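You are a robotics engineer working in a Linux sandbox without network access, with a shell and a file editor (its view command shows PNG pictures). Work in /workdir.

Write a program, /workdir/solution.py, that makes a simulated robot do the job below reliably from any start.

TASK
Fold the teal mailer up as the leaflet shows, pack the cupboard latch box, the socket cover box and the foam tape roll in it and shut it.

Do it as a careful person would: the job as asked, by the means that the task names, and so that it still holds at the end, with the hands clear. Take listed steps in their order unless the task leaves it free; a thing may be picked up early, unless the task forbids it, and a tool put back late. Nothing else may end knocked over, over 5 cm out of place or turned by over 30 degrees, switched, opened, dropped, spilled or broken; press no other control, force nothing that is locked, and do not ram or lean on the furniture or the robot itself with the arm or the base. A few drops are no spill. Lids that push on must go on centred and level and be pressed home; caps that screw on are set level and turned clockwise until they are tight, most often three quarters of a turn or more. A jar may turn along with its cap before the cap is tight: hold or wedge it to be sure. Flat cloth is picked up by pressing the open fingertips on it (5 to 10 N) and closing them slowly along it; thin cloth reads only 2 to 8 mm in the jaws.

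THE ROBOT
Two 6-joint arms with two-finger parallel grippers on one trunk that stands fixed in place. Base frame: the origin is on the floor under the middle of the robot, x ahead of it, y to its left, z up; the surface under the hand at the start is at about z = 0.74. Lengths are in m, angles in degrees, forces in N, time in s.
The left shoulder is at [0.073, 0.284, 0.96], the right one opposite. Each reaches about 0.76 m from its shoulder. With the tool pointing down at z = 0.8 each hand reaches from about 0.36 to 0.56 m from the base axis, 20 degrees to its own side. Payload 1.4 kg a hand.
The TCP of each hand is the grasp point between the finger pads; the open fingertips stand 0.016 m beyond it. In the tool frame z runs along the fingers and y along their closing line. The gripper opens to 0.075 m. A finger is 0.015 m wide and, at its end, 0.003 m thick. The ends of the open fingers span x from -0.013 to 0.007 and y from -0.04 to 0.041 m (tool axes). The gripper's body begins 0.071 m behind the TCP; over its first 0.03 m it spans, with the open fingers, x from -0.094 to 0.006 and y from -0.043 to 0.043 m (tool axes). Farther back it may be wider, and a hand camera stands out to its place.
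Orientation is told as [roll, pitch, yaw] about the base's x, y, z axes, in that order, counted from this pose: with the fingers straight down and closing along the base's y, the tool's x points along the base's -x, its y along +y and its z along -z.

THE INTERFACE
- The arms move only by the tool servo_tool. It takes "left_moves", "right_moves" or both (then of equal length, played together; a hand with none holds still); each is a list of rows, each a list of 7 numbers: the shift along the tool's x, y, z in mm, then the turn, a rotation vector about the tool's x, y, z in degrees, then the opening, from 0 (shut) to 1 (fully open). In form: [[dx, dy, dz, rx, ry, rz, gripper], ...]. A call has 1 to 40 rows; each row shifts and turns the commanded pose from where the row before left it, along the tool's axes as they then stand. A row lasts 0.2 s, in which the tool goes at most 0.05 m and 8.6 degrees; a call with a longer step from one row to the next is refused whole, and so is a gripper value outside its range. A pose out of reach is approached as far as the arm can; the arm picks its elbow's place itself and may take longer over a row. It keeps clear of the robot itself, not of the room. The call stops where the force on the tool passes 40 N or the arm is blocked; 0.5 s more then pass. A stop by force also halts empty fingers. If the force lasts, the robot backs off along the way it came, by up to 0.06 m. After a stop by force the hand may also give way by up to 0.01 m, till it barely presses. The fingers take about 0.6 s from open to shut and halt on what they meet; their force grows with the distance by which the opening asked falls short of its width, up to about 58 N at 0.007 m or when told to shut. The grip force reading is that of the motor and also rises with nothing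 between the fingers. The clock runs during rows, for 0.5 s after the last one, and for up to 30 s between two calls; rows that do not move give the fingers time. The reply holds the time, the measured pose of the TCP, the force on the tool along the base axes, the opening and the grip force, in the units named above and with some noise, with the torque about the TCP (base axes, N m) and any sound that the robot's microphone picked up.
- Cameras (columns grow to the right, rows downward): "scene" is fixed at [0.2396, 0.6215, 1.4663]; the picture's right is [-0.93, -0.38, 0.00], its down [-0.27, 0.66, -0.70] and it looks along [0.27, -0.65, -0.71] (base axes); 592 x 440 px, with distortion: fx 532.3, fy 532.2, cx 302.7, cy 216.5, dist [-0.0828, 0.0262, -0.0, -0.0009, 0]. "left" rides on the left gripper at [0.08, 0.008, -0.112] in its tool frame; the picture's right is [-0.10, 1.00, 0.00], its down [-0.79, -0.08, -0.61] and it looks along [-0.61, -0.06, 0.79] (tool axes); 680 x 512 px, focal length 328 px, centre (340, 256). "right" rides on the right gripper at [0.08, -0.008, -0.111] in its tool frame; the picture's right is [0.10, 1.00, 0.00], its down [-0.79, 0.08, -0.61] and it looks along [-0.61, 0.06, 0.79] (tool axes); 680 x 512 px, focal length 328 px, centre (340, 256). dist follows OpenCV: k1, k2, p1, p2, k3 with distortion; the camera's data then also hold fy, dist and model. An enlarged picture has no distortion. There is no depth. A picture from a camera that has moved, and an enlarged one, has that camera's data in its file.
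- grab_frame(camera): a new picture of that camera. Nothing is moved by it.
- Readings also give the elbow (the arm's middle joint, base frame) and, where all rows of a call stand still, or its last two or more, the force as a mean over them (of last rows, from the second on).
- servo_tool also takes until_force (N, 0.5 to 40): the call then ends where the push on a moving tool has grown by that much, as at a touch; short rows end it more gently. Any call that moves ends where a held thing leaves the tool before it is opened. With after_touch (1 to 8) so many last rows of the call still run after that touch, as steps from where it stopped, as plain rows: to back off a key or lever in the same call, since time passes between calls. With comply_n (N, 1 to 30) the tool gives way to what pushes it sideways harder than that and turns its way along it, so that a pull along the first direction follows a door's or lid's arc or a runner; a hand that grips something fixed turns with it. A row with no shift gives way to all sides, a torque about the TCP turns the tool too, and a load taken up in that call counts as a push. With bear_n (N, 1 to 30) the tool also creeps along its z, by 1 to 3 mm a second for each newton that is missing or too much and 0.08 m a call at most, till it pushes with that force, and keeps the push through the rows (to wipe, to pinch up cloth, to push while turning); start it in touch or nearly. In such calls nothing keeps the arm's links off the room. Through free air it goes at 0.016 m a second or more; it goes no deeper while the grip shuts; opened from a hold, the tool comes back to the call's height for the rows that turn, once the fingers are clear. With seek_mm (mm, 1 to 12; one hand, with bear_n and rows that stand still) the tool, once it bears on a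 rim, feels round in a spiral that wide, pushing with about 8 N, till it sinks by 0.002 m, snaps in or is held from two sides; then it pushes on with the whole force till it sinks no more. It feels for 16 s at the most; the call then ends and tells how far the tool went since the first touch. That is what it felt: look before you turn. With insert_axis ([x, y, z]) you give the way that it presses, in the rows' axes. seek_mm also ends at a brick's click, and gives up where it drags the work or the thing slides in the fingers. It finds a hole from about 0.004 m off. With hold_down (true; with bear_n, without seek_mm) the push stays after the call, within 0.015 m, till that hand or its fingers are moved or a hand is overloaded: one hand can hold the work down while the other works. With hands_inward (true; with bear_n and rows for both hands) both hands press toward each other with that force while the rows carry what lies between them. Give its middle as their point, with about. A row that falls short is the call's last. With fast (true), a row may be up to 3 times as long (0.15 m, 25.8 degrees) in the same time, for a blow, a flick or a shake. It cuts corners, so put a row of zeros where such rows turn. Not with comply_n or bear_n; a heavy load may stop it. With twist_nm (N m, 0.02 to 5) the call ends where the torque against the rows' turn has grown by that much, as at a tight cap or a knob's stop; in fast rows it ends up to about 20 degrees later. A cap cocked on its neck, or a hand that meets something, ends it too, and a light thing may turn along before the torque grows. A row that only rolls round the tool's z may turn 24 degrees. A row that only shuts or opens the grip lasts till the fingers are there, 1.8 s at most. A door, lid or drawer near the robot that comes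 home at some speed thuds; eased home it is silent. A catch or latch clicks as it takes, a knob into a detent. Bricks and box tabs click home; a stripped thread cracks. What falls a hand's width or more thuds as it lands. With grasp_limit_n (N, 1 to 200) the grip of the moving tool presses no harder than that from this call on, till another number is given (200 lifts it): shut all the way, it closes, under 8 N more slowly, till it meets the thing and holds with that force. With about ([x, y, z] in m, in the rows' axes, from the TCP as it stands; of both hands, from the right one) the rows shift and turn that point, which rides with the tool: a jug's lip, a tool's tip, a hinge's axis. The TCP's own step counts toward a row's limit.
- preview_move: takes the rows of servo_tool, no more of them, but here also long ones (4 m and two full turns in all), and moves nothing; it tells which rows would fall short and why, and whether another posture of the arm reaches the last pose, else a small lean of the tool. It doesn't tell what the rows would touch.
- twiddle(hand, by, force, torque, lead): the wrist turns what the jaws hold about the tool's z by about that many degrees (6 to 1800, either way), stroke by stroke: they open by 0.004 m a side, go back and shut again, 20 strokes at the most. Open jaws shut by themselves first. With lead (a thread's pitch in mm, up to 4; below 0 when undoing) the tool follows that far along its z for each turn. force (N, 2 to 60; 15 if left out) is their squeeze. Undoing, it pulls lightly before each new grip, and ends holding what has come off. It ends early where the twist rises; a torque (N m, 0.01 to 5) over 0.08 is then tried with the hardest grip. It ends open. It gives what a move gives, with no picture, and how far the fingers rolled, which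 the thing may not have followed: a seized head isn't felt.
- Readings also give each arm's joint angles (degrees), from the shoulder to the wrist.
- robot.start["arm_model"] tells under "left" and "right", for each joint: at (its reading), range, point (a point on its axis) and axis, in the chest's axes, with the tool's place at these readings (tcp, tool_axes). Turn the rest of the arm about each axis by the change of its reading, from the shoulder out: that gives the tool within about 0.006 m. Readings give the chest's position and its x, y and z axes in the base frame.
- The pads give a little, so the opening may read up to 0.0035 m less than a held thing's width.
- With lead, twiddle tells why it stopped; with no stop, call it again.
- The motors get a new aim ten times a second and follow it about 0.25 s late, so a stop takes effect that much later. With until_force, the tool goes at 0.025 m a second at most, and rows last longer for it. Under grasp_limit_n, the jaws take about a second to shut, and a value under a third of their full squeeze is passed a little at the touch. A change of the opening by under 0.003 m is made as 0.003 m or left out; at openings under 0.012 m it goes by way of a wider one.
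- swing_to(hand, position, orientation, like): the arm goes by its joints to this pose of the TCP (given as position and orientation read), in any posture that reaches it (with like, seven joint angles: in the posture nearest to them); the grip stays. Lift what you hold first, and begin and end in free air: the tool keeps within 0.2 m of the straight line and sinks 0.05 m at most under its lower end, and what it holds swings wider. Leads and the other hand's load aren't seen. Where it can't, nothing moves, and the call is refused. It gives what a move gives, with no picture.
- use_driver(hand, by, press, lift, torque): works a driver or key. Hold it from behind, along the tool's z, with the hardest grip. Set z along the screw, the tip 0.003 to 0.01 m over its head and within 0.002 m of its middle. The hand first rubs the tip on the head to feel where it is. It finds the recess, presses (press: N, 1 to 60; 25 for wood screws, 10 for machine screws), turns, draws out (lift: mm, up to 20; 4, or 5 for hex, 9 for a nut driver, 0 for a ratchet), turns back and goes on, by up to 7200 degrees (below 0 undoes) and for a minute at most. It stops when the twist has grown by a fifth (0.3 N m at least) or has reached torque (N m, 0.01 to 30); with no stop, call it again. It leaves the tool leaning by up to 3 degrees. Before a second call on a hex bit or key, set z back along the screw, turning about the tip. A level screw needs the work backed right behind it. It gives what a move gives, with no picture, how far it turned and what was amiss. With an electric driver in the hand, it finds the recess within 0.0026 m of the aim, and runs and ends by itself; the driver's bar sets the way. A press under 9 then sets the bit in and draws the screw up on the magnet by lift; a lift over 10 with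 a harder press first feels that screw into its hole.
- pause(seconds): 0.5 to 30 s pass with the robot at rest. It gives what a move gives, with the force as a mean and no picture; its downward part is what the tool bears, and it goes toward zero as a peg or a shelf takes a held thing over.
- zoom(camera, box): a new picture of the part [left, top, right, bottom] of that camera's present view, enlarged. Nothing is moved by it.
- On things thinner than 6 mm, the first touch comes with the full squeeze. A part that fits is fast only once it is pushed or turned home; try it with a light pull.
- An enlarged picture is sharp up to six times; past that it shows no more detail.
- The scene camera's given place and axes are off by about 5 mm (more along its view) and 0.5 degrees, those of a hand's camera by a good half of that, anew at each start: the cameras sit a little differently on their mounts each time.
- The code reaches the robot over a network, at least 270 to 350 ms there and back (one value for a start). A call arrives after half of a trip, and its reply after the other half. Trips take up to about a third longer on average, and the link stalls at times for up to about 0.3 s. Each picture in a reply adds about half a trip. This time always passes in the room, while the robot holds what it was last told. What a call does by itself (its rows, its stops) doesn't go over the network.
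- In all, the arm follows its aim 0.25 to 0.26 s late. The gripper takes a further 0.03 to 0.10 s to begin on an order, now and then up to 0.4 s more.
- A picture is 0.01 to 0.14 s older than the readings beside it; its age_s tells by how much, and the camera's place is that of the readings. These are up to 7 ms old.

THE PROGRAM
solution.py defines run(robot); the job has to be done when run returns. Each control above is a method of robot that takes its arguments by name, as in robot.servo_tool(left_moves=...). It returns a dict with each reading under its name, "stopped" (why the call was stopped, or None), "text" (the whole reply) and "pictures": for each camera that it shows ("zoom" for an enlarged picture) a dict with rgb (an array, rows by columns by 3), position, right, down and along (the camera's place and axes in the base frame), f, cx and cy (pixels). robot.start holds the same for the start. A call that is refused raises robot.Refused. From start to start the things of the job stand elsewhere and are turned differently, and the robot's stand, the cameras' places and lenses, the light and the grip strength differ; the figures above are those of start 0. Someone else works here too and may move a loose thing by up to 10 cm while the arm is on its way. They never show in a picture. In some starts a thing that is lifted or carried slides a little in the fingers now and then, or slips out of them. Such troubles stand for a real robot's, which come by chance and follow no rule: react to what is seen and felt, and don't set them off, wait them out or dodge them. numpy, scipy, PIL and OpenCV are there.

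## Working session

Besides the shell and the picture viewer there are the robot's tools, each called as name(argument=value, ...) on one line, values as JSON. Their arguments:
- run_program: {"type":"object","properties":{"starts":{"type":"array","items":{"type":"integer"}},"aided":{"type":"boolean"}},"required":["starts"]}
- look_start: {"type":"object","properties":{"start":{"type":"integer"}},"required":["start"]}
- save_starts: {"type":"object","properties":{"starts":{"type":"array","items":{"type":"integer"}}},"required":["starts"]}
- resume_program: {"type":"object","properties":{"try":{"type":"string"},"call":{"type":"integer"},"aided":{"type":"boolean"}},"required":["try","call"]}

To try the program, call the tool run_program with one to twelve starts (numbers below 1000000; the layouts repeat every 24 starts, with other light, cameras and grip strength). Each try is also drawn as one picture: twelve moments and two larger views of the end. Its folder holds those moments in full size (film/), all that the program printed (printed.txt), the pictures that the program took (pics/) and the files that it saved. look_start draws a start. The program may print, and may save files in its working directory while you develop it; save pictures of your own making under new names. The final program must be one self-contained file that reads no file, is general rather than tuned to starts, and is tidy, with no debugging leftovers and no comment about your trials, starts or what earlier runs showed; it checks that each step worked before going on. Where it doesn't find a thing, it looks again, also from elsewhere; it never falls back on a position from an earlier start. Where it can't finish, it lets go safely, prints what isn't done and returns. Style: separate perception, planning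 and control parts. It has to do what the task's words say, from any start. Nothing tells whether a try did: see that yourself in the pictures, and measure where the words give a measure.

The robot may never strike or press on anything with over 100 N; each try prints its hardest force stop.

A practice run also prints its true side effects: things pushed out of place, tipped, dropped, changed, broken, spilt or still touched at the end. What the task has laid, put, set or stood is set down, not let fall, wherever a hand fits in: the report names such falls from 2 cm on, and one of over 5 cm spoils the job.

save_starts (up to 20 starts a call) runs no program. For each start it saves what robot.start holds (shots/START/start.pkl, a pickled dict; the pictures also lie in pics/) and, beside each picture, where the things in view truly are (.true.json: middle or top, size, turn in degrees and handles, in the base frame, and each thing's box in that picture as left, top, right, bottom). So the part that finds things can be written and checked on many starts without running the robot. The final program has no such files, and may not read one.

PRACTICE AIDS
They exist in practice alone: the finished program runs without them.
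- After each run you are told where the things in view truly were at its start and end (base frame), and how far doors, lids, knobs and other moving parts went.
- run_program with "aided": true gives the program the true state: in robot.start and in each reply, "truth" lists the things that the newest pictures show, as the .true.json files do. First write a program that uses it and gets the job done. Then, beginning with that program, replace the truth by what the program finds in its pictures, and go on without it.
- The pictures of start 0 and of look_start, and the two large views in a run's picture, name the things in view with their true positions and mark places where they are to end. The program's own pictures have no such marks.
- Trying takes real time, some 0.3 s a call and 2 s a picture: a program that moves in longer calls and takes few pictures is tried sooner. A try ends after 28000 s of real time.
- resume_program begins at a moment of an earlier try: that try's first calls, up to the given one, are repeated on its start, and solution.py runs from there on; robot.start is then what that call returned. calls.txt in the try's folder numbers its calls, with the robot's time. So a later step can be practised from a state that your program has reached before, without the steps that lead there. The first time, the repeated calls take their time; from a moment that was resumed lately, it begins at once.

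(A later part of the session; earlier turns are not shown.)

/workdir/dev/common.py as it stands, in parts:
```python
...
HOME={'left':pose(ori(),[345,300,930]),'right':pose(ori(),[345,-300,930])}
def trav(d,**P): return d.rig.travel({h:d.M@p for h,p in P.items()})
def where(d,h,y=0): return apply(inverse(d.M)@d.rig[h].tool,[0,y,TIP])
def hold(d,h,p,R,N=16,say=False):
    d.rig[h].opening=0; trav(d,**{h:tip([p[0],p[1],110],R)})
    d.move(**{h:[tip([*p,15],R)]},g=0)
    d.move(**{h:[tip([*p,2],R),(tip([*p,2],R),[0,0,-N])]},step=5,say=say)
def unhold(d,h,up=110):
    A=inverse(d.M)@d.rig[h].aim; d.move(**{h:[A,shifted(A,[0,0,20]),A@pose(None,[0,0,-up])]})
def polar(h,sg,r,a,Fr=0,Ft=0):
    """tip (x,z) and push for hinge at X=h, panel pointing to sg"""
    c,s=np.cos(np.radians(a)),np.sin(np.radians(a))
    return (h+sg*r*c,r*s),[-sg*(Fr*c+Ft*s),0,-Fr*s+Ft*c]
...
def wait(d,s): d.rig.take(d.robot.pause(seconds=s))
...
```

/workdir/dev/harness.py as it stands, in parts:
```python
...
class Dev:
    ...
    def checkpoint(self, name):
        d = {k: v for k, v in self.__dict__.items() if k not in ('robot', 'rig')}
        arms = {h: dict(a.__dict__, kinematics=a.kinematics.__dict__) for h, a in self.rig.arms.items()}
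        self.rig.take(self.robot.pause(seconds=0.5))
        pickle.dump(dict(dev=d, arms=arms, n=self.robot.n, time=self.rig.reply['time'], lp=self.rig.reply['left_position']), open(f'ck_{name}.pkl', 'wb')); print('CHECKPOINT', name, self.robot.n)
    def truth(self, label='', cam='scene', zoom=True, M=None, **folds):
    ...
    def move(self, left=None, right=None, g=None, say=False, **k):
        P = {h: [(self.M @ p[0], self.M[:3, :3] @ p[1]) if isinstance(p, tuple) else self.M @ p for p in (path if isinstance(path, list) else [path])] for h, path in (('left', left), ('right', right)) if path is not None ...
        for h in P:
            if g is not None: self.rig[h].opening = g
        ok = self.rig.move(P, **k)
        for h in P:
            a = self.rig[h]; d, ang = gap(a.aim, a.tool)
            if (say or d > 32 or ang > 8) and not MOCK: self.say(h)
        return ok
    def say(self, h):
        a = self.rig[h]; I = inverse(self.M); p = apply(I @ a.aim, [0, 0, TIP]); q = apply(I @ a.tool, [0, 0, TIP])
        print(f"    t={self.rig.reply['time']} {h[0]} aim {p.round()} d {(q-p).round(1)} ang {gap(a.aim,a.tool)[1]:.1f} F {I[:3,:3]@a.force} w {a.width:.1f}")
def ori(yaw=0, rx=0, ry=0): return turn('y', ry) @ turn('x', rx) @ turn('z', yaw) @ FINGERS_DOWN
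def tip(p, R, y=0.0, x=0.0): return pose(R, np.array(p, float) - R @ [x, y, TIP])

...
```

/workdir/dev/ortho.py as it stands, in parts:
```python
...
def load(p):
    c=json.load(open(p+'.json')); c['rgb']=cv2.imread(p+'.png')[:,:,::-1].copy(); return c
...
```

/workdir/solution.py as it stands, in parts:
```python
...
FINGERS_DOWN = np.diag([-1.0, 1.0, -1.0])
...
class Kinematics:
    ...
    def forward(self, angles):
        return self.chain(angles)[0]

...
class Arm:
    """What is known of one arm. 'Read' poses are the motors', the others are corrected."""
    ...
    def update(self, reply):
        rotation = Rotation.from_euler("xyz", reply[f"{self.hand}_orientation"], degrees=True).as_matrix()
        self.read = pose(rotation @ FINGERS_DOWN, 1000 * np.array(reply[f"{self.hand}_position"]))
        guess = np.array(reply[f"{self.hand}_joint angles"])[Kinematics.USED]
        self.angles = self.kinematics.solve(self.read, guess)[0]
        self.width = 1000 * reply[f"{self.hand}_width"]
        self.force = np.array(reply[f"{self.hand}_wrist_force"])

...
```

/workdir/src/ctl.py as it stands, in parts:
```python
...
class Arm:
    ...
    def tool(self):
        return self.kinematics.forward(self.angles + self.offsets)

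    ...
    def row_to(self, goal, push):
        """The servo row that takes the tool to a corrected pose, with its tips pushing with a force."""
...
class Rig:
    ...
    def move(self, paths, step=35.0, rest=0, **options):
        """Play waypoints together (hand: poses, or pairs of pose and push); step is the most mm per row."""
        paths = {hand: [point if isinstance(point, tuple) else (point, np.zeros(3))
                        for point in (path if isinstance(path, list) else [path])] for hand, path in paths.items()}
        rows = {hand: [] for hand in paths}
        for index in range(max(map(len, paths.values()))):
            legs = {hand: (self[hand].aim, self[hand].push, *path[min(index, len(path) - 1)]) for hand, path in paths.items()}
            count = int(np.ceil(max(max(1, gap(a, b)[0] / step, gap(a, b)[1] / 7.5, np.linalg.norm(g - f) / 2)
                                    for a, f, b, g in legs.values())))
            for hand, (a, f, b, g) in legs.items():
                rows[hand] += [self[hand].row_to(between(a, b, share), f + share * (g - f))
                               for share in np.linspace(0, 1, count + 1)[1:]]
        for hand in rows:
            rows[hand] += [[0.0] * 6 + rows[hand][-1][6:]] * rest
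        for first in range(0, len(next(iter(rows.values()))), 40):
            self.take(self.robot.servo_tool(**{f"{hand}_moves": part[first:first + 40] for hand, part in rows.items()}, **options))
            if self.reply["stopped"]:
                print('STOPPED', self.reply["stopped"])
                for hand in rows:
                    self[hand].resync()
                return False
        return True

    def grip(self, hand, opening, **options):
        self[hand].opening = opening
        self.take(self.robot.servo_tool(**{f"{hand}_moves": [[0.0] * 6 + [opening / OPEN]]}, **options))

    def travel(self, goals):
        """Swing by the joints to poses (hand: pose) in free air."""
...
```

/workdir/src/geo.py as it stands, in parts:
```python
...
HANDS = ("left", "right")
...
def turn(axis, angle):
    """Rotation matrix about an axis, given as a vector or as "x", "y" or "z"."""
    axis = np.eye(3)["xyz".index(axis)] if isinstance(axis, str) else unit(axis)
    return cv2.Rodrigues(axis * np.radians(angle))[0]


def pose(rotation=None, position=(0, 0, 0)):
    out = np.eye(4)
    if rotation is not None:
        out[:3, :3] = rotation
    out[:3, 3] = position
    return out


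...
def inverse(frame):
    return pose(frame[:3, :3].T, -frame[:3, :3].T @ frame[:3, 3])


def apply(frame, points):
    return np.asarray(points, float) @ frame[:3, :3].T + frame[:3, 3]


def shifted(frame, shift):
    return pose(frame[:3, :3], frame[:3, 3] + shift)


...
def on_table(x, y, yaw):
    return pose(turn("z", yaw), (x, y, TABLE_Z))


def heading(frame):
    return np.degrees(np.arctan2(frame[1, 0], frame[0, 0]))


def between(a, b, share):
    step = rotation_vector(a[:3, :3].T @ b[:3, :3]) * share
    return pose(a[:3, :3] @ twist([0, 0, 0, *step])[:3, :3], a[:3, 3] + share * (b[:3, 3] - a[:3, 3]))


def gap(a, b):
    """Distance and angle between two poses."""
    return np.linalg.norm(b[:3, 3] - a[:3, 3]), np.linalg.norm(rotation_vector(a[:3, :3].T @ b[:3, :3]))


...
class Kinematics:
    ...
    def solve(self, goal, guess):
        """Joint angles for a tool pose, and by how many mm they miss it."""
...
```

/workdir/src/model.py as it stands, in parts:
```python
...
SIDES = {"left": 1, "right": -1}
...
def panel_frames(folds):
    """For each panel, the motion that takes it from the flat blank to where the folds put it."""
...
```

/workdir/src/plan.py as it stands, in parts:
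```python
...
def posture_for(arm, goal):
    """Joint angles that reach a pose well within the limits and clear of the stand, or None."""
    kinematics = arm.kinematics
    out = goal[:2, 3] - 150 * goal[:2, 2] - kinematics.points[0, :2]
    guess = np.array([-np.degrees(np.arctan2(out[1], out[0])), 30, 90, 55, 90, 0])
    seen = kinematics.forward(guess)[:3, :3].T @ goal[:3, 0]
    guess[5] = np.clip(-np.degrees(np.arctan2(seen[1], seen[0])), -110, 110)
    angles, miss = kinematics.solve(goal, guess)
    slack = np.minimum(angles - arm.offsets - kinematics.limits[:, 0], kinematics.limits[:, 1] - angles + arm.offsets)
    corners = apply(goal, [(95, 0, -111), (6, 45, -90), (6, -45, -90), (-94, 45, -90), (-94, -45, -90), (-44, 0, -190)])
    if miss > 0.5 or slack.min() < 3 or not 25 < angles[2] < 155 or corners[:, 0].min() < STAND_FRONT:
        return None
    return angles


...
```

View /workdir/start0/pics/000_scene.png

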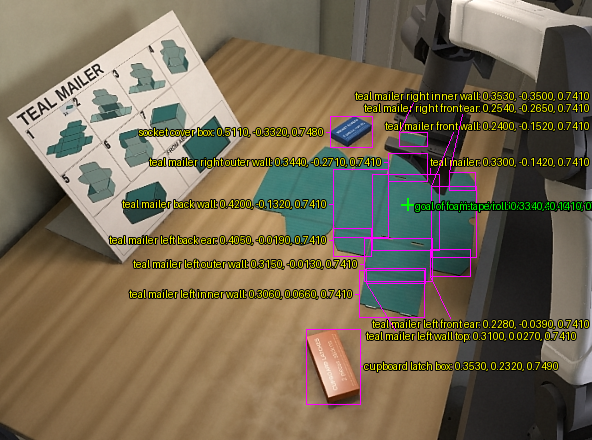

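```bash
cd /workdir; cat dev/build.py dev/mock.py dev/m.py; ls runs/034_start10 runs/034_start10/film runs/034_start10/pics | head -70
```

```text
"""python3 dev/build.py exp.py [RUNPREFIX ckname]"""
import sys,glob,pickle,base64,py_compile
ck=''
if len(sys.argv)>2:
    cks=[]
    for f in sorted(glob.glob(f'runs/{sys.argv[2]}*/ck_{sys.argv[3]}.pkl')):
        c=pickle.load(open(f,'rb')); cks.append(c); print(f.split('/')[1],'call',c['n'])
    ck=base64.b64encode(pickle.dumps(cks)).decode()
cal=[l for l in open('dev/cal.py') if l.startswith('CAL')][0]
src=''.join(open(f).read() for f in ['src/geo.py','src/model.py','src/plan.py','src/ctl.py'])+cal+f'CKPT={ck!r}\n'+open('dev/harness.py').read()+open('dev/common.py').read()+open('dev/'+sys.argv[1]).read()
open('solution.py','w').write(src); py_compile.compile('solution.py',doraise=True)
"""offline check: python3 dev/mock.py [RUNPREFIX ckname] ; runs solution.py with a kinematic robot"""
import sys,pickle,json,os,glob,numpy as np,cv2
G={'MOCK':True}; exec(open('solution.py').read(),G); globals().update({k:v for k,v in G.items() if not k.startswith('__')})
def hand_points(w):
    P=[]
    for s in(1,-1):
        for z in (16,11,4,-5,-15,-27,-39,-51,-63):
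            d=16-z
            for x in np.linspace(6,-7-d*1.05,max(2,int(d/10)+2)):
                P+=[[x,s*w/2,z],[x,s*(w/2+3+d*.38),z]]
    P+=[[x,y,z] for x in np.linspace(-94,6,8) for y in np.linspace(-45,45,7) for z in(-71,-101)]
    P+=[[-44+33*np.cos(a),33*np.sin(a),z] for a in np.linspace(0,6.28,10) for z in(-120,-145,-170)]
    P+=[[x,y,z] for x in(65,100) for y in(-24,24) for z in(-100,-140)]+[[x,0,-115] for x in(10,30,50)]
    return np.array(P,float)
def skel(k,q):
    T,p,a=k.chain(q); return np.vstack([np.linspace(p[2],p[3],10),np.linspace(p[3],p[5],5)])
def panel_dist(P,folds):
    out={}
    for n,F in panel_frames(folds).items():
        Q=apply(inverse(F),P); poly=np.array(PANELS[n][3],np.float32)
        near=np.where(np.abs(Q[:,2]-1.5)<25)[0]
        if len(near):
            e=np.array([max(0,-cv2.pointPolygonTest(poly,(float(x),float(y)),True)) for x,y in Q[near,:2]]); out[n]=np.hypot(e,np.maximum(0,np.abs(Q[near,2]-1.5)-1.5)).min()
    return out
class Mock:
    class Refused(Exception): pass
    def __init__(s,st,ck):
        s.start=pickle.load(open(f'shots/{st}/start.pkl','rb')); t=json.load(open(f'shots/{st}/pics/000_scene.true.json')); s.start['truth']=t if isinstance(t,list) else t['things']
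        s.K={h:Kinematics(s.start,h) for h in HANDS}; A={h:Arm(s.start,h) for h in HANDS}; s.T={h:A[h].read for h in HANDS}; s.q={h:A[h].angles for h in HANDS}; s.w={h:75 for h in HANDS}; s.t=0; s.shots=[]
        if ck:
            for h in HANDS: a=ck['arms'][h]; s.T[h]=a['command']; s.q[h]=a['posture']; s.w[h]=a['opening']
            s.t=ck['time']; s.start=s.reply()
    def reply(s):
        r={'stopped':None,'text':'','time':round(s.t,1),'chest position':[0,0,.96],'pictures':{}}
        for h in HANDS:
            r[h+'_position']=s.T[h][:3,3]/1000; r[h+'_orientation']=Rotation.from_matrix(s.T[h][:3,:3]@FINGERS_DOWN).as_euler('xyz',degrees=True); r[h+'_joint angles']=np.insert(s.q[h],2,0); r[h+'_width']=s.w[h]/1000; r[h+'_wrist_force']=[0,0,0]
        return r
    def pause(s,**k): return s.reply()
    zoom=grab_frame=pause
    def servo_tool(s,left_moves=None,right_moves=None,**k):
        R={h:m for h,m in(('left',left_moves),('right',right_moves)) if m}; n=len(next(iter(R.values()))); d=G['DEV'][0]; st={}
        def low(k,v): st[k]=min(st.get(k,1e9),v)
        for i in range(n):
            for h,m in R.items():
                if np.linalg.norm(m[i][:3])>50 or np.linalg.norm(m[i][3:6])>8.6: print('   !!! ROW TOO LONG',h,i)
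                s.T[h]=s.T[h]@twist(m[i]); s.q[h],_=s.K[h].solve(s.T[h],s.q[h]); s.w[h]=m[i][6]*75
            Q={h:d.rig[h].offsets+(d.rig[h].posture if np.any(d.rig[h].push) and (h not in R or i==n-1) else s.q[h]) for h in HANDS}; P={h:apply(s.K[h].forward(Q[h]),hand_points(s.w[h])) for h in HANDS}
            low('arms',np.linalg.norm(skel(s.K['left'],Q['left'])[:,None]-skel(s.K['right'],Q['right']),axis=2).min()); low('hands',np.linalg.norm(P['left'][:,None]-P['right'],axis=2).min())
            for h in R:
                m=np.minimum(s.q[h]-s.K[h].limits[:,0],s.K[h].limits[:,1]-s.q[h]); low(f'{h[0]}J{m.argmin()+1}',m.min()); low(h[0]+'elbow',s.q[h][2]); low(h[0]+'xmin',P[h][P[h][:,2]>820][:,0].min() if (P[h][:,2]>820).any() else 999)
                low(h[0]+'bodyz',99*np.any(d.rig[h].push)+P[h][np.abs(hand_points(s.w[h])[:,2]-16)>30][:,2].min()-740)
        lim={'arms':170,'hands':25,'elbow':25,'xmin':185,'bodyz':8}
        bad={k:round(v) for k,v in st.items() if v<lim.get(k,lim.get(k[1:],6))}
        s.t+=n*.2+.8
        if bad: print(f'   ?? t={s.t:.0f}',bad)
        return s.reply()
    def snap(s,d,label):
        P={h:apply(inverse(d.M)@d.rig[h].aim,hand_points(s.w[h])) for h in HANDS}
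        print('  snap',label,{h[0]:{abbr(n):round(v) for n,v in panel_dist(P[h],d.folds).items() if v<12} for h in HANDS}); s.shots.append((label,dict(d.folds),P))
ck=None; st=10
if len(sys.argv)>2:
    f=sorted(glob.glob(f'runs/{sys.argv[1]}*/ck_{sys.argv[2]}.pkl'))[0]; ck=pickle.load(open(f,'rb')); st=ck['dev']['st']
elif len(sys.argv)>1: st=int(sys.argv[1])
m=Mock(st,ck); G['SNAP']=m.snap; os.chdir('/tmp'); G['run'](m); os.chdir('/workdir')
tiles=[]
for label,folds,P in m.shots[-8:]:
    im=np.full((230,900,3),255,np.uint8)
    for k,(u,v) in enumerate((([1,0,0],[0,0,-1]),([0,-1,0],[0,0,-1]),([0,-1,0],[-1,0,0]))):
        f=lambda Q:np.int32(np.c_[Q@u,Q@v]*.7+[150+300*k,210 if k<2 else 125])
        for n,F in panel_frames(folds).items(): cv2.polylines(im,[f(apply(F,np.c_[PANELS[n][3],np.full(len(PANELS[n][3]),1.5)]))],True,(120,120,0),1)
        for h,c in(('left',(0,0,220)),('right',(220,0,0))):
            for p in f(P[h]): cv2.circle(im,tuple(map(int,p)),1,c,-1)
    cv2.putText(im,label,(3,14),0,.5,(0,0,0)); tiles.append(im)
if tiles:
    tiles+=[tiles[0]*0]*(len(tiles)%2); cv2.imwrite('dev/a.png',np.vstack([np.hstack(tiles[i:i+2]) for i in range(0,len(tiles),2)]))
"""montage: python3 dev/m.py RUN cols scale name..."""
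import sys,glob,os
from PIL import Image,ImageDraw
run=sys.argv[1]
run=sorted(glob.glob('runs/*'),key=lambda s:int(os.path.basename(s).split('_')[0]))[-1] if run=='-' else glob.glob(f'runs/{run}*')[0]
cols=int(sys.argv[2]); sc=float(sys.argv[3])
fs=[]
for n in sys.argv[4:]:
    if ':' in n:
        a,b=n.split(':'); al=sorted(glob.glob(f'{run}/pics/*.png'),key=lambda s:int(os.path.basename(s).split('_')[0])); fs+=al[int(a) if a else None:int(b) if b else None]
    elif n.isdigit(): fs+=sorted(glob.glob(f'{run}/pics/{int(n):03d}_*.png'))
    else: fs+=sorted(glob.glob(f'{run}/{n}'))
ims=[Image.open(f).convert('RGB') for f in fs]
w=int(max(i.width for i in ims)*sc); h=int(max(i.height for i in ims)*sc)
out=Image.new('RGB',(w*cols,h*((len(ims)+cols-1)//cols)))
for k,(f,i) in enumerate(zip(fs,ims)):
    i=i.resize((int(i.width*sc),int(i.height*sc)),Image.LANCZOS).point(lambda v:int(255*(v/255)**0.75)); ImageDraw.Draw(i).text((3,3),os.path.basename(f)[:-4],fill='yellow'); out.paste(i,(w*(k%cols),h*(k//cols)))
out.save('dev/a.png'); print(run,len(fs))
runs/034_start10:
calls.txt
ck_back.pkl
ck_front.pkl
ck_walls.pkl
film
film.png
pics
printed.txt
solution.py

runs/034_start10/film:
00_91s.png
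01_96s.png
02_111s.png
03_120s.png
04_127s.png
05_135s.png
06_154s.png
07_165s.png
08_174s.png
09_187s.png
10_214s.png
11_220s.png

runs/034_start10/pics:
062_zoom.json
062_zoom.png
065_zoom.json
065_zoom.png
075_zoom.json
075_zoom.png
081_zoom.json
081_zoom.png
089_zoom.json
089_zoom.png
092_zoom.json
092_zoom.png
096_zoom.json
096_zoom.png
099_zoom.json
099_zoom.png
104_zoom.json
104_zoom.png
106_zoom.json
106_zoom.png
108_zoom.json
108_zoom.png
110_zoom.json
110_zoom.png
114_zoom.json
114_zoom.png
```

```bash
cd /workdir; python3 dev/m.py 034 2 1 -1: 'film/11*'
```

```text
runs/034_start10 2
```

View /workdir/dev/a.png

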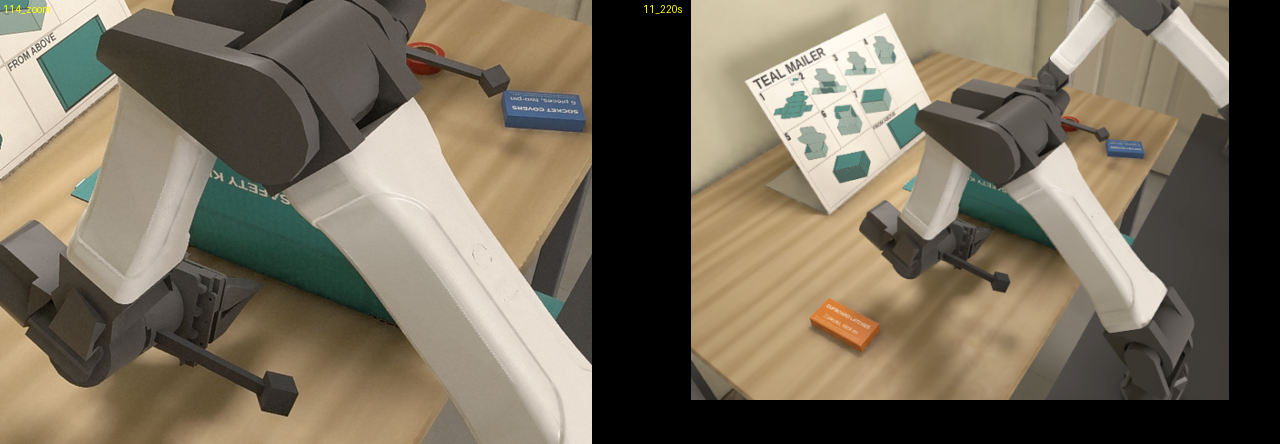

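```bash
cd /workdir; python3 - <<'E'
import re
s=open('src/ctl.py').read()
old=s[s.index('        paths = {hand: [point if'):s.index('        for hand in rows:\n            rows[hand] += [[0.0]')]
new='''        paths = {hand: [point if isinstance(point, tuple) else (point, np.zeros(3))
                        for point in (path if isinstance(path, list) else [path])] for hand, path in paths.items()}
        rows = {hand: [] for hand in paths}
        for index in range(max(map(len, paths.values()))):
            legs = {hand: (self[hand].aim, self[hand].push, self[hand].opening, *(*path[min(index, len(path) - 1)], self[hand].opening)[:3]) for hand, path in paths.items()}
            count = int(np.ceil(max(max(1, gap(a, b)[0] / step, gap(a, b)[1] / 7.5, np.linalg.norm(g - f) / 2)
                                    for a, f, _, b, g, _ in legs.values())))
            for hand, (a, f, v, b, g, w) in legs.items():
                for share in np.linspace(0, 1, count + 1)[1:]:
                    self[hand].opening = v + share * (w - v)
                    rows[hand].append(self[hand].row_to(between(a, b, share), f + share * (g - f)))
'''
open('src/ctl.py','w').write(s.replace(old,new))
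s=open('dev/harness.py').read()
s=s.replace("(self.M @ p[0], self.M[:3, :3] @ p[1])","(self.M @ p[0], self.M[:3, :3] @ p[1], *p[2:])")
open('dev/harness.py','w').write(s)
E
cat >> dev/common.py <<'E'
def panel_point(folds,name,x,y,z=0):
    F=panel_frames(folds)[name]; return apply(F,[x,y,z]),F[:3,2]
def carry(d,goal,hands=HANDS):
    rig=d.rig
    for _ in range(3):
        if gap(d.M,goal)[0]<8 and gap(d.M,goal)[1]<4: return
        best=None
        for h in hands:
            for yaw in (-90,90):
                G=tip(panel_point(d.folds,'front',-54-42,-28*np.sign(yaw),1.5)[0],ori(yaw,0,d.folds['front']-90))
                n=0
                while n<=20 and posture_for(rig[h],between(d.M,goal,n/20)@G) is not None: n+=1
                if best is None or n>best[0]: best=(n,h,G)
        n,h,G=best; end=between(d.M,goal,(n-1)/20); print('carry',h,n)
        up=G@pose(None,[0,0,-65]); rig[h].opening=45; trav(d,**{h:shifted(up,[0,0,15])}); d.move(**{h:[up,G]},step=15); rig.grip(h,0,grasp_limit_n=15); print('w',rig[h].width)
        rig.move({h:[between(d.M,end,s)@shifted(G,[0,0,3 if s<1 else 0]) for s in np.linspace(0,1,12)]},step=15); d.M=end
        rig.grip(h,40); d.move(**{h:[up]},step=15); d.truth('carried',cam=h); print('  wanted',end[:2,3],heading(end))
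def ear(d,side,which,top=147,r=38):
    h=side; s=SIDES[side]; e=-1 if which=='front' else 1; name=f'{side} {which} ear'
    def P(a,F=0,r=r,back=0):
        p,n=panel_point({**d.folds,name:a},name,e*(54+20),s*(90+r),-4-back)
        yaw=np.interp(a,(0,90,145),(10,0,-3) if e<0 else (0,15,35))
        return (tip(p,turn('z',s*yaw)@ori(0,-s*60)),n*F)
    S=P(0,back=25 if e<0 else 14)[0]; d.rig[h].opening=0
    d.move(**{h:[shifted(S,[0,s*55,25]),S]},step=25)
    d.move(**{h:[P(a,min(2.7,a*.15)) for a in np.linspace(0,top,11)]},step=10,say=True); wait(d,7); d.truth('held',cam=h,**{name:top})
    d.move(**{h:[P(a) for a in (top-20,top-40,85)]+[shifted(P(70)[0],[0,s*30,5]),shifted(P(70)[0],[0,s*70,25])]},step=15); d.truth(name,cam=h,**{name:85})
def hold_in(d,h,N=16):
    s=SIDES[h]; hold(d,h,(0,s*35),ori(-90*s,-25*s,0),N)
E
cat > dev/e1.py <<'E'
def run(robot):
    d=Dev(robot); rig=d.rig
    d.move(left=[tip([170,10,70],ori(-90,0,60)),tip([230,10,120],ori(-90,0,30))],right=[tip([-130,10,90],ori(-90,0,-45)),tip([-110,10,140],ori(-90,0,-10))]); rig.travel({'left':HOME['left']})
    carry(d,on_table(400,0,0),('right',)); rig.travel({'right':HOME['right']}); d.truth('away'); d.checkpoint('away')
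    hold_in(d,'left'); trav(d,right=tip([-60,-200,70],ori(0,60)))
    ear(d,'right','front'); ear(d,'right','back'); d.truth(''); d.checkpoint('rears')
E
python3 dev/build.py e1.py 034 walls; python3 dev/mock.py 034 walls | grep '??\|snap\|rror\|carry'
```

```text
034_start10 call 87
carry right 16
   ?? t=231 {'rJ6': 6}
   ?? t=232 {'rJ6': 6}
   ?? t=234 {'rJ6': 5}
  snap carried {'l': {}, 'r': {}}
carry right 2
   ?? t=235 {'rJ6': 5}
   ?? t=237 {'rJ6': 5}
   ?? t=238 {'rJ6': 6}
   ?? t=241 {'rJ6': 4}
   ?? t=242 {'rJ6': 4}
   ?? t=244 {'rJ6': 4}
  snap carried {'l': {}, 'r': {}}
carry right 1
   ?? t=245 {'rJ6': 4}
   ?? t=247 {'rJ6': 4}
   ?? t=248 {'rJ6': 4}
   ?? t=251 {'rJ6': 4}
   ?? t=252 {'rJ6': 4}
   ?? t=254 {'rJ6': 4}
  snap carried {'l': {}, 'r': {}}
  snap away {'l': {}, 'r': {}}Traceback (most recent call last):
  File "/workdir/dev/mock.py", line 64, in <module>
    m=Mock(st,ck); G['SNAP']=m.snap; os.chdir('/tmp'); G['run'](m); os.chdir('/workdir')
                                                       ~~~~~~~~^^^
  File "<string>", line 590, in run
  File "<string>", line 504, in trav
  File "<string>", line 411, in travel
RuntimeError: travel: out of reach [('right', array([ 429., -225.,  818.]))]
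```

```bash
cd /workdir; cat > dev/t.py <<'E'
import pickle
G={'MOCK':True}; exec(open('solution.py').read(),G); globals().update({k:v for k,v in G.items() if not k.startswith('__')})
st=pickle.load(open('shots/10/start.pkl','rb'))
for h in HANDS:
    a=Arm(st,h); print(a.kinematics.limits.T)
    for p in ([340,0,800],[340,-60,800],[340,60,800]):
        print(h,p,[y for y in range(-180,180,10) if posture_for(a,pose(ori(y),p)) is not None])
E
python3 dev/t.py
```

```text
[[-148.  -88.    2.  -88.    2. -118.]
 [ 173.  118.  175.   88.  178.  118.]]
left [340, 0, 800] [-160, -150, -140, -130, -120, -110, -100, -90, -80, -70, -60, -50, -40, -30, -20, -10, 0, 10, 20, 30, 40, 50, 60, 70]
left [340, -60, 800] [-170, -160, -150, -140, -130, -120, -110, -100, -90, -80, -70, -60, -50, -40, -30, -20, -10, 0, 10, 20, 30, 40, 50, 60]
left [340, 60, 800] [-160, -150, -140, -130, -120, -110, -100, -90, -80, -70, -60, -50, -40, -30, -20, -10, 0, 10, 20, 30, 40, 50, 60, 70, 80]
[[-148.  -88.    2.  -88.    2. -118.]
 [ 173.  118.  175.   88.  178.  118.]]
right [340, 0, 800] [-70, -60, -50, -40, -30, -20, -10, 0, 10, 20, 30, 40, 50, 60, 70, 80, 90, 100, 110, 140, 150, 160]
right [340, -60, 800] [-80, -70, -60, -50, -40, -30, -20, -10, 0, 10, 20, 30, 40, 50, 60, 70, 80, 90, 100, 140, 150, 160]
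right [340, 60, 800] [-60, -50, -40, -30, -20, -10, 0, 10, 20, 30, 40, 50, 60, 70, 80, 90, 100, 110, 130, 140, 150, 160, 170]
```

```bash
cd /workdir; sed -i 's/guess\[5\] = np.clip(-np.degrees/guess[5] = np.clip(np.degrees/' src/plan.py; python3 dev/build.py e1.py 034 walls; python3 dev/t.py | grep right;  python3 dev/mock.py 034 walls | grep '??\|snap\|rror\|carry'
```

```text
034_start10 call 87
right [340, 0, 800] [-70, -60, -50, -40, -30, -20, -10, 0, 10, 20, 30, 40, 50, 60, 70, 80, 90, 100, 110, 120, 130]
right [340, -60, 800] [-80, -70, -60, -50, -40, -30, -20, -10, 0, 10, 20, 30, 40, 50, 60, 70, 80, 90, 100, 110, 120, 130]
right [340, 60, 800] [-60, -50, -40, -30, -20, -10, 0, 10, 20, 30, 40, 50, 60, 70, 80, 90, 100, 110, 120]
carry right 16
   ?? t=231 {'rJ6': 6}
   ?? t=232 {'rJ6': 6}
   ?? t=234 {'rJ6': 5}
  snap carried {'l': {}, 'r': {}}
carry right 21
   ?? t=241 {'rxmin': 169}
  snap carried {'l': {}, 'r': {}}
  snap away {'l': {}, 'r': {}}
  snap held {'l': {'base': 1}, 'r': {'RFE': 0, 'RBE': 0, 'RW': 10}}
  snap right front ear {'l': {'base': 1}, 'r': {}}
  snap held {'l': {'base': 1}, 'r': {'RFE': 11, 'RBE': 1}}
  snap right back ear {'l': {'base': 1}, 'r': {}}
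  snap  {'l': {'base': 1}, 'r': {}}
```

```bash
cd /workdir; cat > dev/t.py <<'E'
import pickle
G={'MOCK':True}; exec(open('solution.py').read(),G); globals().update({k:v for k,v in G.items() if not k.startswith('__')})
st=pickle.load(open('shots/10/start.pkl','rb'))
for h in HANDS:
    a=Arm(st,h); k=a.kinematics; print(k.zero,k.axes.round(2).tolist())
    for y in (-40,0,47,100): print(y,posture_for(a,pose(ori(y),[340,0,800])))
    for g in ([0,30,90,55,90,0],[0,30,90,30,90,0],[-40,30,90,30,90,0],[-40,30,90,30,90,20]):
        T=k.forward(np.array(g,float)); print(g,T[:3,3],T[:3,2],heading(pose(T[:3,:3]@FINGERS_DOWN)))
E
python3 dev/t.py
```

```text
[46.5 21.8 84.9 73.  90.3 46.3] [[0.0, 0.0, -1.0], [0.73, 0.69, 0.0], [0.73, 0.69, 0.0], [0.73, 0.69, 0.0], [0.69, -0.73, 0.01], [-0.01, 0.0, 1.0]]
-40 [46.3 49.1 76.2 54.7 90.   6.3]
0 [42.8 46.3 81.3 52.4 90.  42.8]
47 None
100 None
[0, 30, 90, 55, 90, 0] [431.4 300.1 874.7] [ 0.1  0.  -1. ] 0.0012354689340776273
[0, 30, 90, 30, 90, 0] [536.3 300.1 887.8] [ 0.5  0.  -0.9] 0.0007182117938562704
[-40, 30, 90, 30, 90, 0] [424.9 606.2 887.8] [ 0.4  0.3 -0.9] 40.00071821179387
[-40, 30, 90, 30, 90, 20] [436.3 596.2 889.1] [ 0.4  0.3 -0.9] 62.79616591255146
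[ 5.1 13.1 96.4 70.3 89.7  5.2] [[0.0, 0.0, 1.0], [-0.09, 1.0, 0.0], [-0.09, 1.0, 0.0], [-0.09, 1.0, 0.0], [-1.0, -0.09, -0.0], [0.0, 0.0, -1.0]]
-40 [40.9 40.8 91.2 48.  90.  80.9]
0 [42.8 46.3 81.4 52.4 90.  42.8]
47 [47.  49.1 76.2 54.7 90.  -0. ]
100 [ 51.6  45.6  82.6  51.8  90.  -48.4]
[0, 30, 90, 55, 90, 0] [ 431.3 -299.9  874.7] [ 0.1 -0.  -1. ] -0.007756919717423614
[0, 30, 90, 30, 90, 0] [ 536.3 -299.9  887.8] [ 0.5 -0.  -0.9] -0.008782308471024534
[-40, 30, 90, 30, 90, 0] [ 424.9 -606.   887.8] [ 0.4 -0.3 -0.9] -40.00878230847103
[-40, 30, 90, 30, 90, 20] [ 436.3 -596.   889.1] [ 0.4 -0.3 -0.9] -62.80286421346207
```

```bash
cd /workdir; python3 - <<'E'
s=open('src/plan.py').read()
a=s.index('    guess = np.array([-np.degrees(np.arctan2(out'); b=s.index('    angles, miss = kinematics.solve(goal, guess)')
s=s[:a]+'''    guess = np.array([np.degrees(np.arctan2(out[1], out[0])) * kinematics.axes[0, 2], 30, 90, 55, 90, 0])
    seen = kinematics.forward(guess)[:3, :3].T @ goal[:3, 0]
    sense = kinematics.axes[5] @ kinematics.tool[:3, 2]
    guess[5] = np.clip(sense * np.degrees(np.arctan2(seen[1], seen[0])), -110, 110)
'''+s[b:]
open('src/plan.py','w').write(s)
E
python3 dev/build.py e1.py 034 walls; python3 dev/t.py | grep '^-\?[0-9]';  python3 dev/mock.py 034 walls | grep '??\|snap\|rror\|carry'
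```

```text
034_start10 call 87
-40 [46.3 49.  76.2 54.7 90.   6.3]
0 [42.8 46.3 81.3 52.4 90.  42.8]
47 [40.8 39.8 92.9 47.2 90.  87.8]
100 None
-40 [40.9 40.8 91.2 48.  90.  80.9]
0 [42.8 46.3 81.4 52.4 90.  42.8]
47 [47.  49.1 76.2 54.7 90.  -0. ]
100 [ 51.6  45.6  82.6  51.8  90.  -48.4]
carry right 16
   ?? t=231 {'rJ6': 6}
   ?? t=232 {'rJ6': 6}
   ?? t=234 {'rJ6': 5}
  snap carried {'l': {}, 'r': {}}
carry right 21
   ?? t=241 {'rxmin': 169}
  snap carried {'l': {}, 'r': {}}
  snap away {'l': {}, 'r': {}}
  snap held {'l': {'base': 1}, 'r': {'RFE': 0, 'RBE': 0, 'RW': 10}}
  snap right front ear {'l': {'base': 1}, 'r': {}}
  snap held {'l': {'base': 1}, 'r': {'RFE': 11, 'RBE': 1}}
  snap right back ear {'l': {'base': 1}, 'r': {}}
  snap  {'l': {'base': 1}, 'r': {}}
```

resume_program(try="034_start10", call=87, aided=true)

```text
start 10: the program ran to its end; ended at 316 s after 37 calls; force stops 0; side effects: kit mailer is still touched; picture: runs/035_start10/film.png
truly, at the start (base frame, m): teal mailer middle [0.379, -0.05, 0.741], turned -86.0 degrees; cupboard latch box middle [0.507, 0.376, 0.749], turned -176.0 degrees; teal mailer inside top [0.382, -0.049, 0.743], turned -86.0 degrees; socket cover box middle [0.301, -0.363, 0.748], turned 26.0 degrees; foam tape roll middle [0.462, -0.394, 0.748], turned 134.0 degrees; teal mailer left front ear middle [0.281, 0.057, 0.741], turned to -0.0 degrees (shut 90.0, open 0.0); teal mailer right inner wall middle [0.394, -0.258, 0.741], turned to 0.0 degrees (shut 90.0, open 0.0); teal mailer right wall top middle [0.391, -0.219, 0.741], turned to 0.0 degrees (shut 90.0, open 0.0); teal mailer front wall middle [0.289, -0.056, 0.741], turned to -0.0 degrees (shut 90.0, open 0.0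); teal mailer right outer wall middle [0.388, -0.179, 0.741], turned to -0.0 degrees (shut 90.0, open 0.0); teal mailer left outer wall middle [0.369, 0.08, 0.741], turned to -0.0 degrees (shut 90.0, open 0.0); teal mailer right front ear middle [0.298, -0.17, 0.741], turned to -0.0 degrees (shut 90.0, open 0.0); teal mailer left wall top middle [0.366, 0.12, 0.741], turned to 0.0 degrees (shut 90.0, open 0.0); teal mailer left inner wall middle [0.363, 0.159, 0.741], turned to 0.0 degrees (shut 90.0, open 0.0); teal mailer right back ear middle [0.476, -0.157, 0.741], turned to 0.0 degrees (shut 90.0, open 0.0); teal mailer left back ear middle [0.459, 0.071, 0.741], turned to 0.0 degrees (shut 90.0, open 0.0)
truly, at the end (base frame, m): teal mailer middle [0.403, -0.003, 0.741], turned -90.0 degrees; cupboard latch box middle [0.507, 0.376, 0.749], turned -176.0 degrees; teal mailer inside top [0.407, -0.003, 0.743], turned -90.0 degrees; teal mailer right inner wall middle [0.402, -0.212, 0.742], turned to -0.0 degrees (shut 90.0, open 0.0); teal mailer right wall top middle [0.403, -0.172, 0.742], turned to -0.0 degrees (shut 90.0, open 0.0); teal mailer back wall middle [0.477, -0.003, 0.772], turned to 56.6 degrees (shut 90.0, open 0.0); teal mailer front wall middle [0.336, -0.002, 0.775], turned to 68.6 degrees (shut 90.0, open 0.0); teal mailer left outer wall middle [0.404, 0.127, 0.742], turned to 0.0 degrees (shut 90.0, open 0.0); teal mailer right outer wall middle [0.403, -0.133, 0.742], turned to 0.3 degrees (shut 90.0, open 0.0); teal mailer left back ear middle [0.477, 0.111, 0.771], turned to 0.0 degrees (shut 90.0, open 0.0); teal mailer left front ear middle [0.337, 0.112, 0.774], turned to -0.1 degrees (shut 90.0, open 0.0); teal mailer right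 back ear middle [0.456, -0.096, 0.784], turned to 83.1 degrees (shut 90.0, open 0.0); teal mailer right lid wing middle [0.522, -0.112, 0.848], turned to 0.0 degrees (shut 90.0, open 0.0); teal mailer right front ear middle [0.358, -0.092, 0.783], turned to 90.2 degrees (shut 90.0, open 0.0); teal mailer left wall top middle [0.404, 0.167, 0.742], turned to -0.0 degrees (shut 90.0, open 0.0); teal mailer lid middle [0.523, -0.003, 0.848], turned to 4.6 degrees (shut 90.0, open 0.0)
truly, parts that move: teal mailer left front ear turns from 90 (shut) to 0 (open) degrees: -0 at the start, -0.1 to -0 on the way, -0.1 at the end; teal mailer right inner wall turns from 90 (shut) to 0 (open) degrees: 0 at the start, 0 to 0 on the way, -0 at the end; teal mailer right wall top turns from 90 (shut) to 0 (open) degrees: 0 at the start, 0 to 0 on the way, -0 at the end; teal mailer front wall turns from 90 (shut) to 0 (open) degrees: -0 at the start, -0 to 134.3 on the way, 68.6 at the end; teal mailer right outer wall turns from 90 (shut) to 0 (open) degrees: -0 at the start, -0 to 0.4 on the way, 0.3 at the end; teal mailer left outer wall turns from 90 (shut) to 0 (open) degrees: -0 at the start, -0 to -0 on the way, 0 at the end; teal mailer right front ear turns from 90 (shut) to 0 (open) degrees: -0 at the start, -0.1 to 152.1 on the way, 90.2 at the end; teal mailer left wall top turns from 90 (shut) to 0 (open) degrees: 0 at the start, 0 to 0 on the way, -0 at the end
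carry right 16
w 2.7
  [carried] [405.  -4.] 23.0  back=73 flap=-1 front=79 lid=4
  wanted [404.   -4.8] 23.22420097989598
carry right 21
w 2.5
  [carried] [403.  -3.] 0.0  back=71 flap=-1 front=78 lid=4
  wanted [400.   0.] 1.0397973170129576e-15
  [away] [403.  -3.] 0.0  
CHECKPOINT away 106
    t=282.8 r aim [-33. -61.  26.] d [-6.8  1.8  1.2] ang 1.7 F [ 2.4 -2.5  0.6] w 0.0
  [held] [403.  -3.] 0.0  back=71 front=69 lid=5 RBE=-1 RFE=152
  [right front ear] [403.  -3.] 0.0  back=71 front=69 lid=5 RBE=-1 RFE=90
    t=302.1 r aim [ 37. -61.  29.] d [ 7.7 -2.4  5. ] ang 1.5 F [ 0.7 -1.4  2.5] w 0.0
  [held] [403.  -3.] 0.0  back=56 front=69 lid=5 RBE=141 RFE=90
  [right back ear] [403.  -3.] 0.0  back=57 front=69 RBE=83 RFE=90
  [] [403.  -3.] 0.0  back=57 front=69 RBE=83 RFE=90
CHECKPOINT rears 124
```

```bash
cd /workdir; python3 dev/m.py 035 3 0.65 -6:
```

```text
runs/035_start10 6
```

View /workdir/dev/a.png

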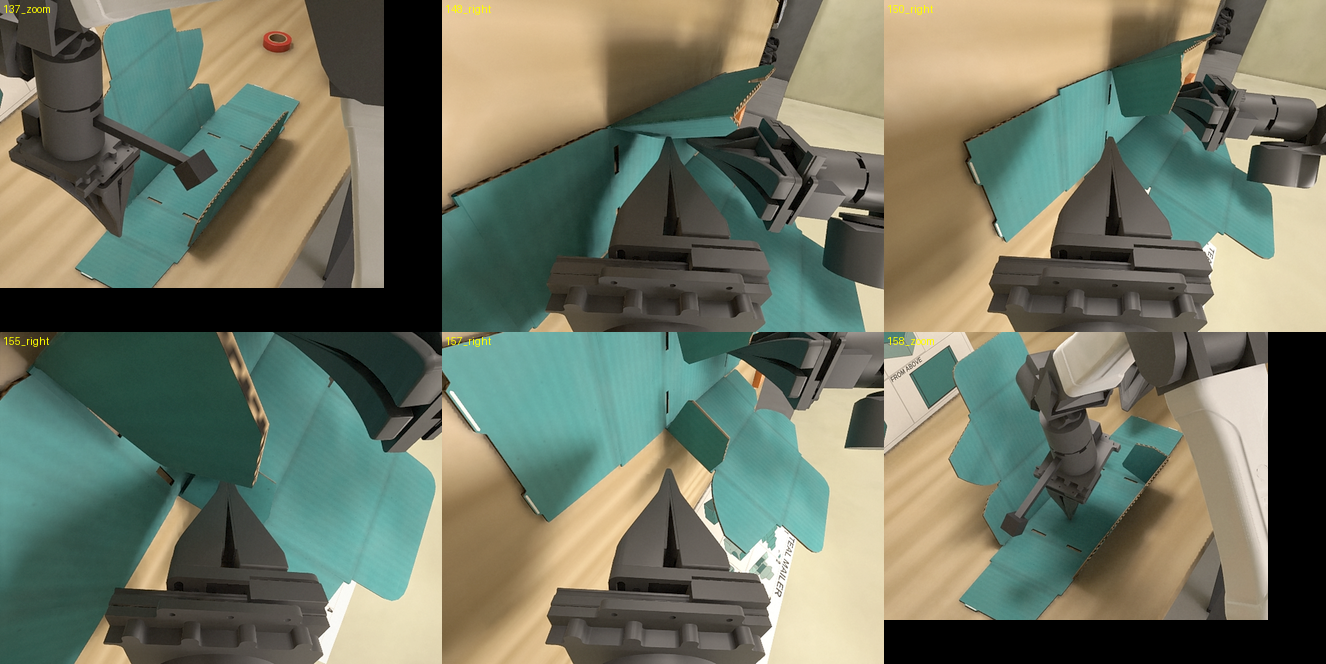

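```bash
cd /workdir; cat >> dev/common.py <<'E'
def strip_lift(d,side):
    h=side; s=SIDES[side]; rig=d.rig; g=40; N=4.5; D=5; rig[h].opening=g
    R=ori(0,-s*12); F=lambda y,z: tip([0,s*y,z],R,y=s*g/2); sw=lambda f:[0,s*f[0],f[2]]
    trav(d,**{h:F(256,60)}); d.move(**{h:[F(256,10)]},g=g)
    d.move(**{h:[(F(255,0),[0,0,-D])]},step=6)
    d.move(**{h:[(F(244,0),[0,0,-D]),(F(243,0),[0,-s*(N+2),-D]),(F(243,0),[0,-s*N,0])]+[(F(*p),sw(f)) for a in (6,12,18,26,36) for p,f in [polar(93.3,1,149-a*.15,a,N,1.5)]]},step=9); print(where(d,h,s*g/2)); d.truth('lifted',cam=h)
    R2=ori(0,-s*55); F2=lambda y,z: tip([0,s*y,z],R2)
    d.move(**{h:[F(230,80),F(270,70)]},step=20); d.move(**{h:[F2(270,30),F2(258,7)]},g=0,step=15); d.truth('released',cam=h)
def strip_point(side,a,b,r=50,z=-3):
    return panel_point({f'{side} outer':a,f'{side} top':b/2,f'{side} inner':b/2},f'{side} inner',0,SIDES[side]*(173.2+r),z)
def strip_over(d,side):
    h=side; s=SIDES[side]
    def P(a,b,tilt,pitch,F):
        p,n=strip_point(side,a,b); return tip(p+[0,0,max(0,7-p[2])],ori(0,-s*tilt,-pitch)),n*F
    d.move(**{h:[P(0,0,55,0,0)]+[P(a,0,55,0,1.2) for a in np.linspace(8,92,9)]},step=18,say=True); d.truth('up',cam=h,**{f'{side} outer':90})
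    d.move(**{h:[P(92,b,55-b*.5,b*22/90,2.7) for b in np.linspace(15,90,6)]},step=12,say=True); d.truth('over',cam=h,**{f'{side} top':45,f'{side} inner':45})
def strip_tuck(d,side):
    h=side; s=SIDES[side]; R=ori(0,0,-22)
    def P(b,margin,F):
        p,n=strip_point(side,90,b,z=0); g=max(5,min(75,94.8-s*p[1]+margin)); return tip(p,R,y=-s*g/2),[0,0,n[2]*F],g
    p,n=strip_point(side,90,90); 
    d.move(**{h:[(tip(p,R,y=-s*g/2),n*2.7,g) for g in (10,25,40,55,72)]},step=8,rest=2,grasp_limit_n=20)
    for bb in ((100,110,120),(130,140,150),(160,170,180)):
        d.move(**{h:[P(b,np.interp(b,(90,120,170,180),(15,2,0,-5)),2.7) for b in bb]},step=5,say=True,rest=2); d.truth(f'tuck',cam=h,**{f'{side} top':bb[-1]/2,f'{side} inner':bb[-1]/2})
    d.rig.grip(h,0); d.say(h); wait(d,2); d.truth('squeezed',cam=h); d.rig.grip(h,40); d.truth('open',cam=h)
    A=inverse(d.M)@d.rig[h].aim; d.move(**{h:[A@pose(None,[0,0,-90])]},step=15); d.truth('out',cam=h)
E
cat > dev/e1.py <<'E'
def run(robot):
    d=Dev(robot); rig=d.rig
    strip_lift(d,'right'); strip_over(d,'right'); unhold(d,'left'); rig.travel({'left':HOME['left']}); d.checkpoint('over'); strip_tuck(d,'right'); d.checkpoint('rolled')
E
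python3 dev/build.py e1.py 035 rears; python3 dev/mock.py 035 rears | grep '??\|snap\|rror\|carry'
```

```text
035_start10 call 124
  snap lifted {'l': {'base': 1}, 'r': {}}
  snap released {'l': {'base': 1}, 'r': {}}
  snap up {'l': {'base': 1}, 'r': {'RI': 0}}
   ?? t=338 {'arms': 134, 'hands': 12}
  snap over {'l': {'base': 1}, 'r': {'RI': 0}}
   ?? t=341 {'arms': 129, 'hands': 7, 'lbodyz': -11}
  snap tuck {'l': {}, 'r': {'RO': 2, 'RT': 3, 'RI': 0}}
  snap tuck {'l': {}, 'r': {'RFE': 6, 'RBE': 9, 'RO': 1, 'RT': 2, 'RI': 0}}
  snap tuck {'l': {}, 'r': {'RFE': 1, 'RBE': 6, 'RO': 0, 'RT': 0, 'RI': 0}}
  snap squeezed {'l': {}, 'r': {'RFE': 2, 'RBE': 6, 'RO': 0, 'RT': 0, 'RI': 0}}
  snap open {'l': {}, 'r': {'RBE': 12}}
  snap out {'l': {}, 'r': {}}
```

```bash
cd /workdir; python3 - <<'E'
s=open('dev/common.py').read()
s=s.replace("[P(92,b,55-b*.5,b*22/90,2.7) for b in np.linspace(15,90,6)]","[P(92,b,55-b*.17,0,2.7) for b in np.linspace(15,90,6)]")
s=s.replace("""    d.move(**{h:[(tip(p,R,y=-s*g/2),n*2.7,g) for g""","""    d.move(**{h:[(tip(p,between(pose(ori(0,-s*40)),pose(R),k)[:3,:3]),n*2.7) for k in (.25,.5,.75,1)]})
    d.move(**{h:[(tip(p,R,y=-s*g/2),n*2.7,g) for g""")
open('dev/common.py','w').write(s)
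E
python3 dev/build.py e1.py 035 rears; python3 dev/mock.py 035 rears | grep '??\|rror\|carry'
```

```text
035_start10 call 124
   ?? t=341 {'lbodyz': -11}
```

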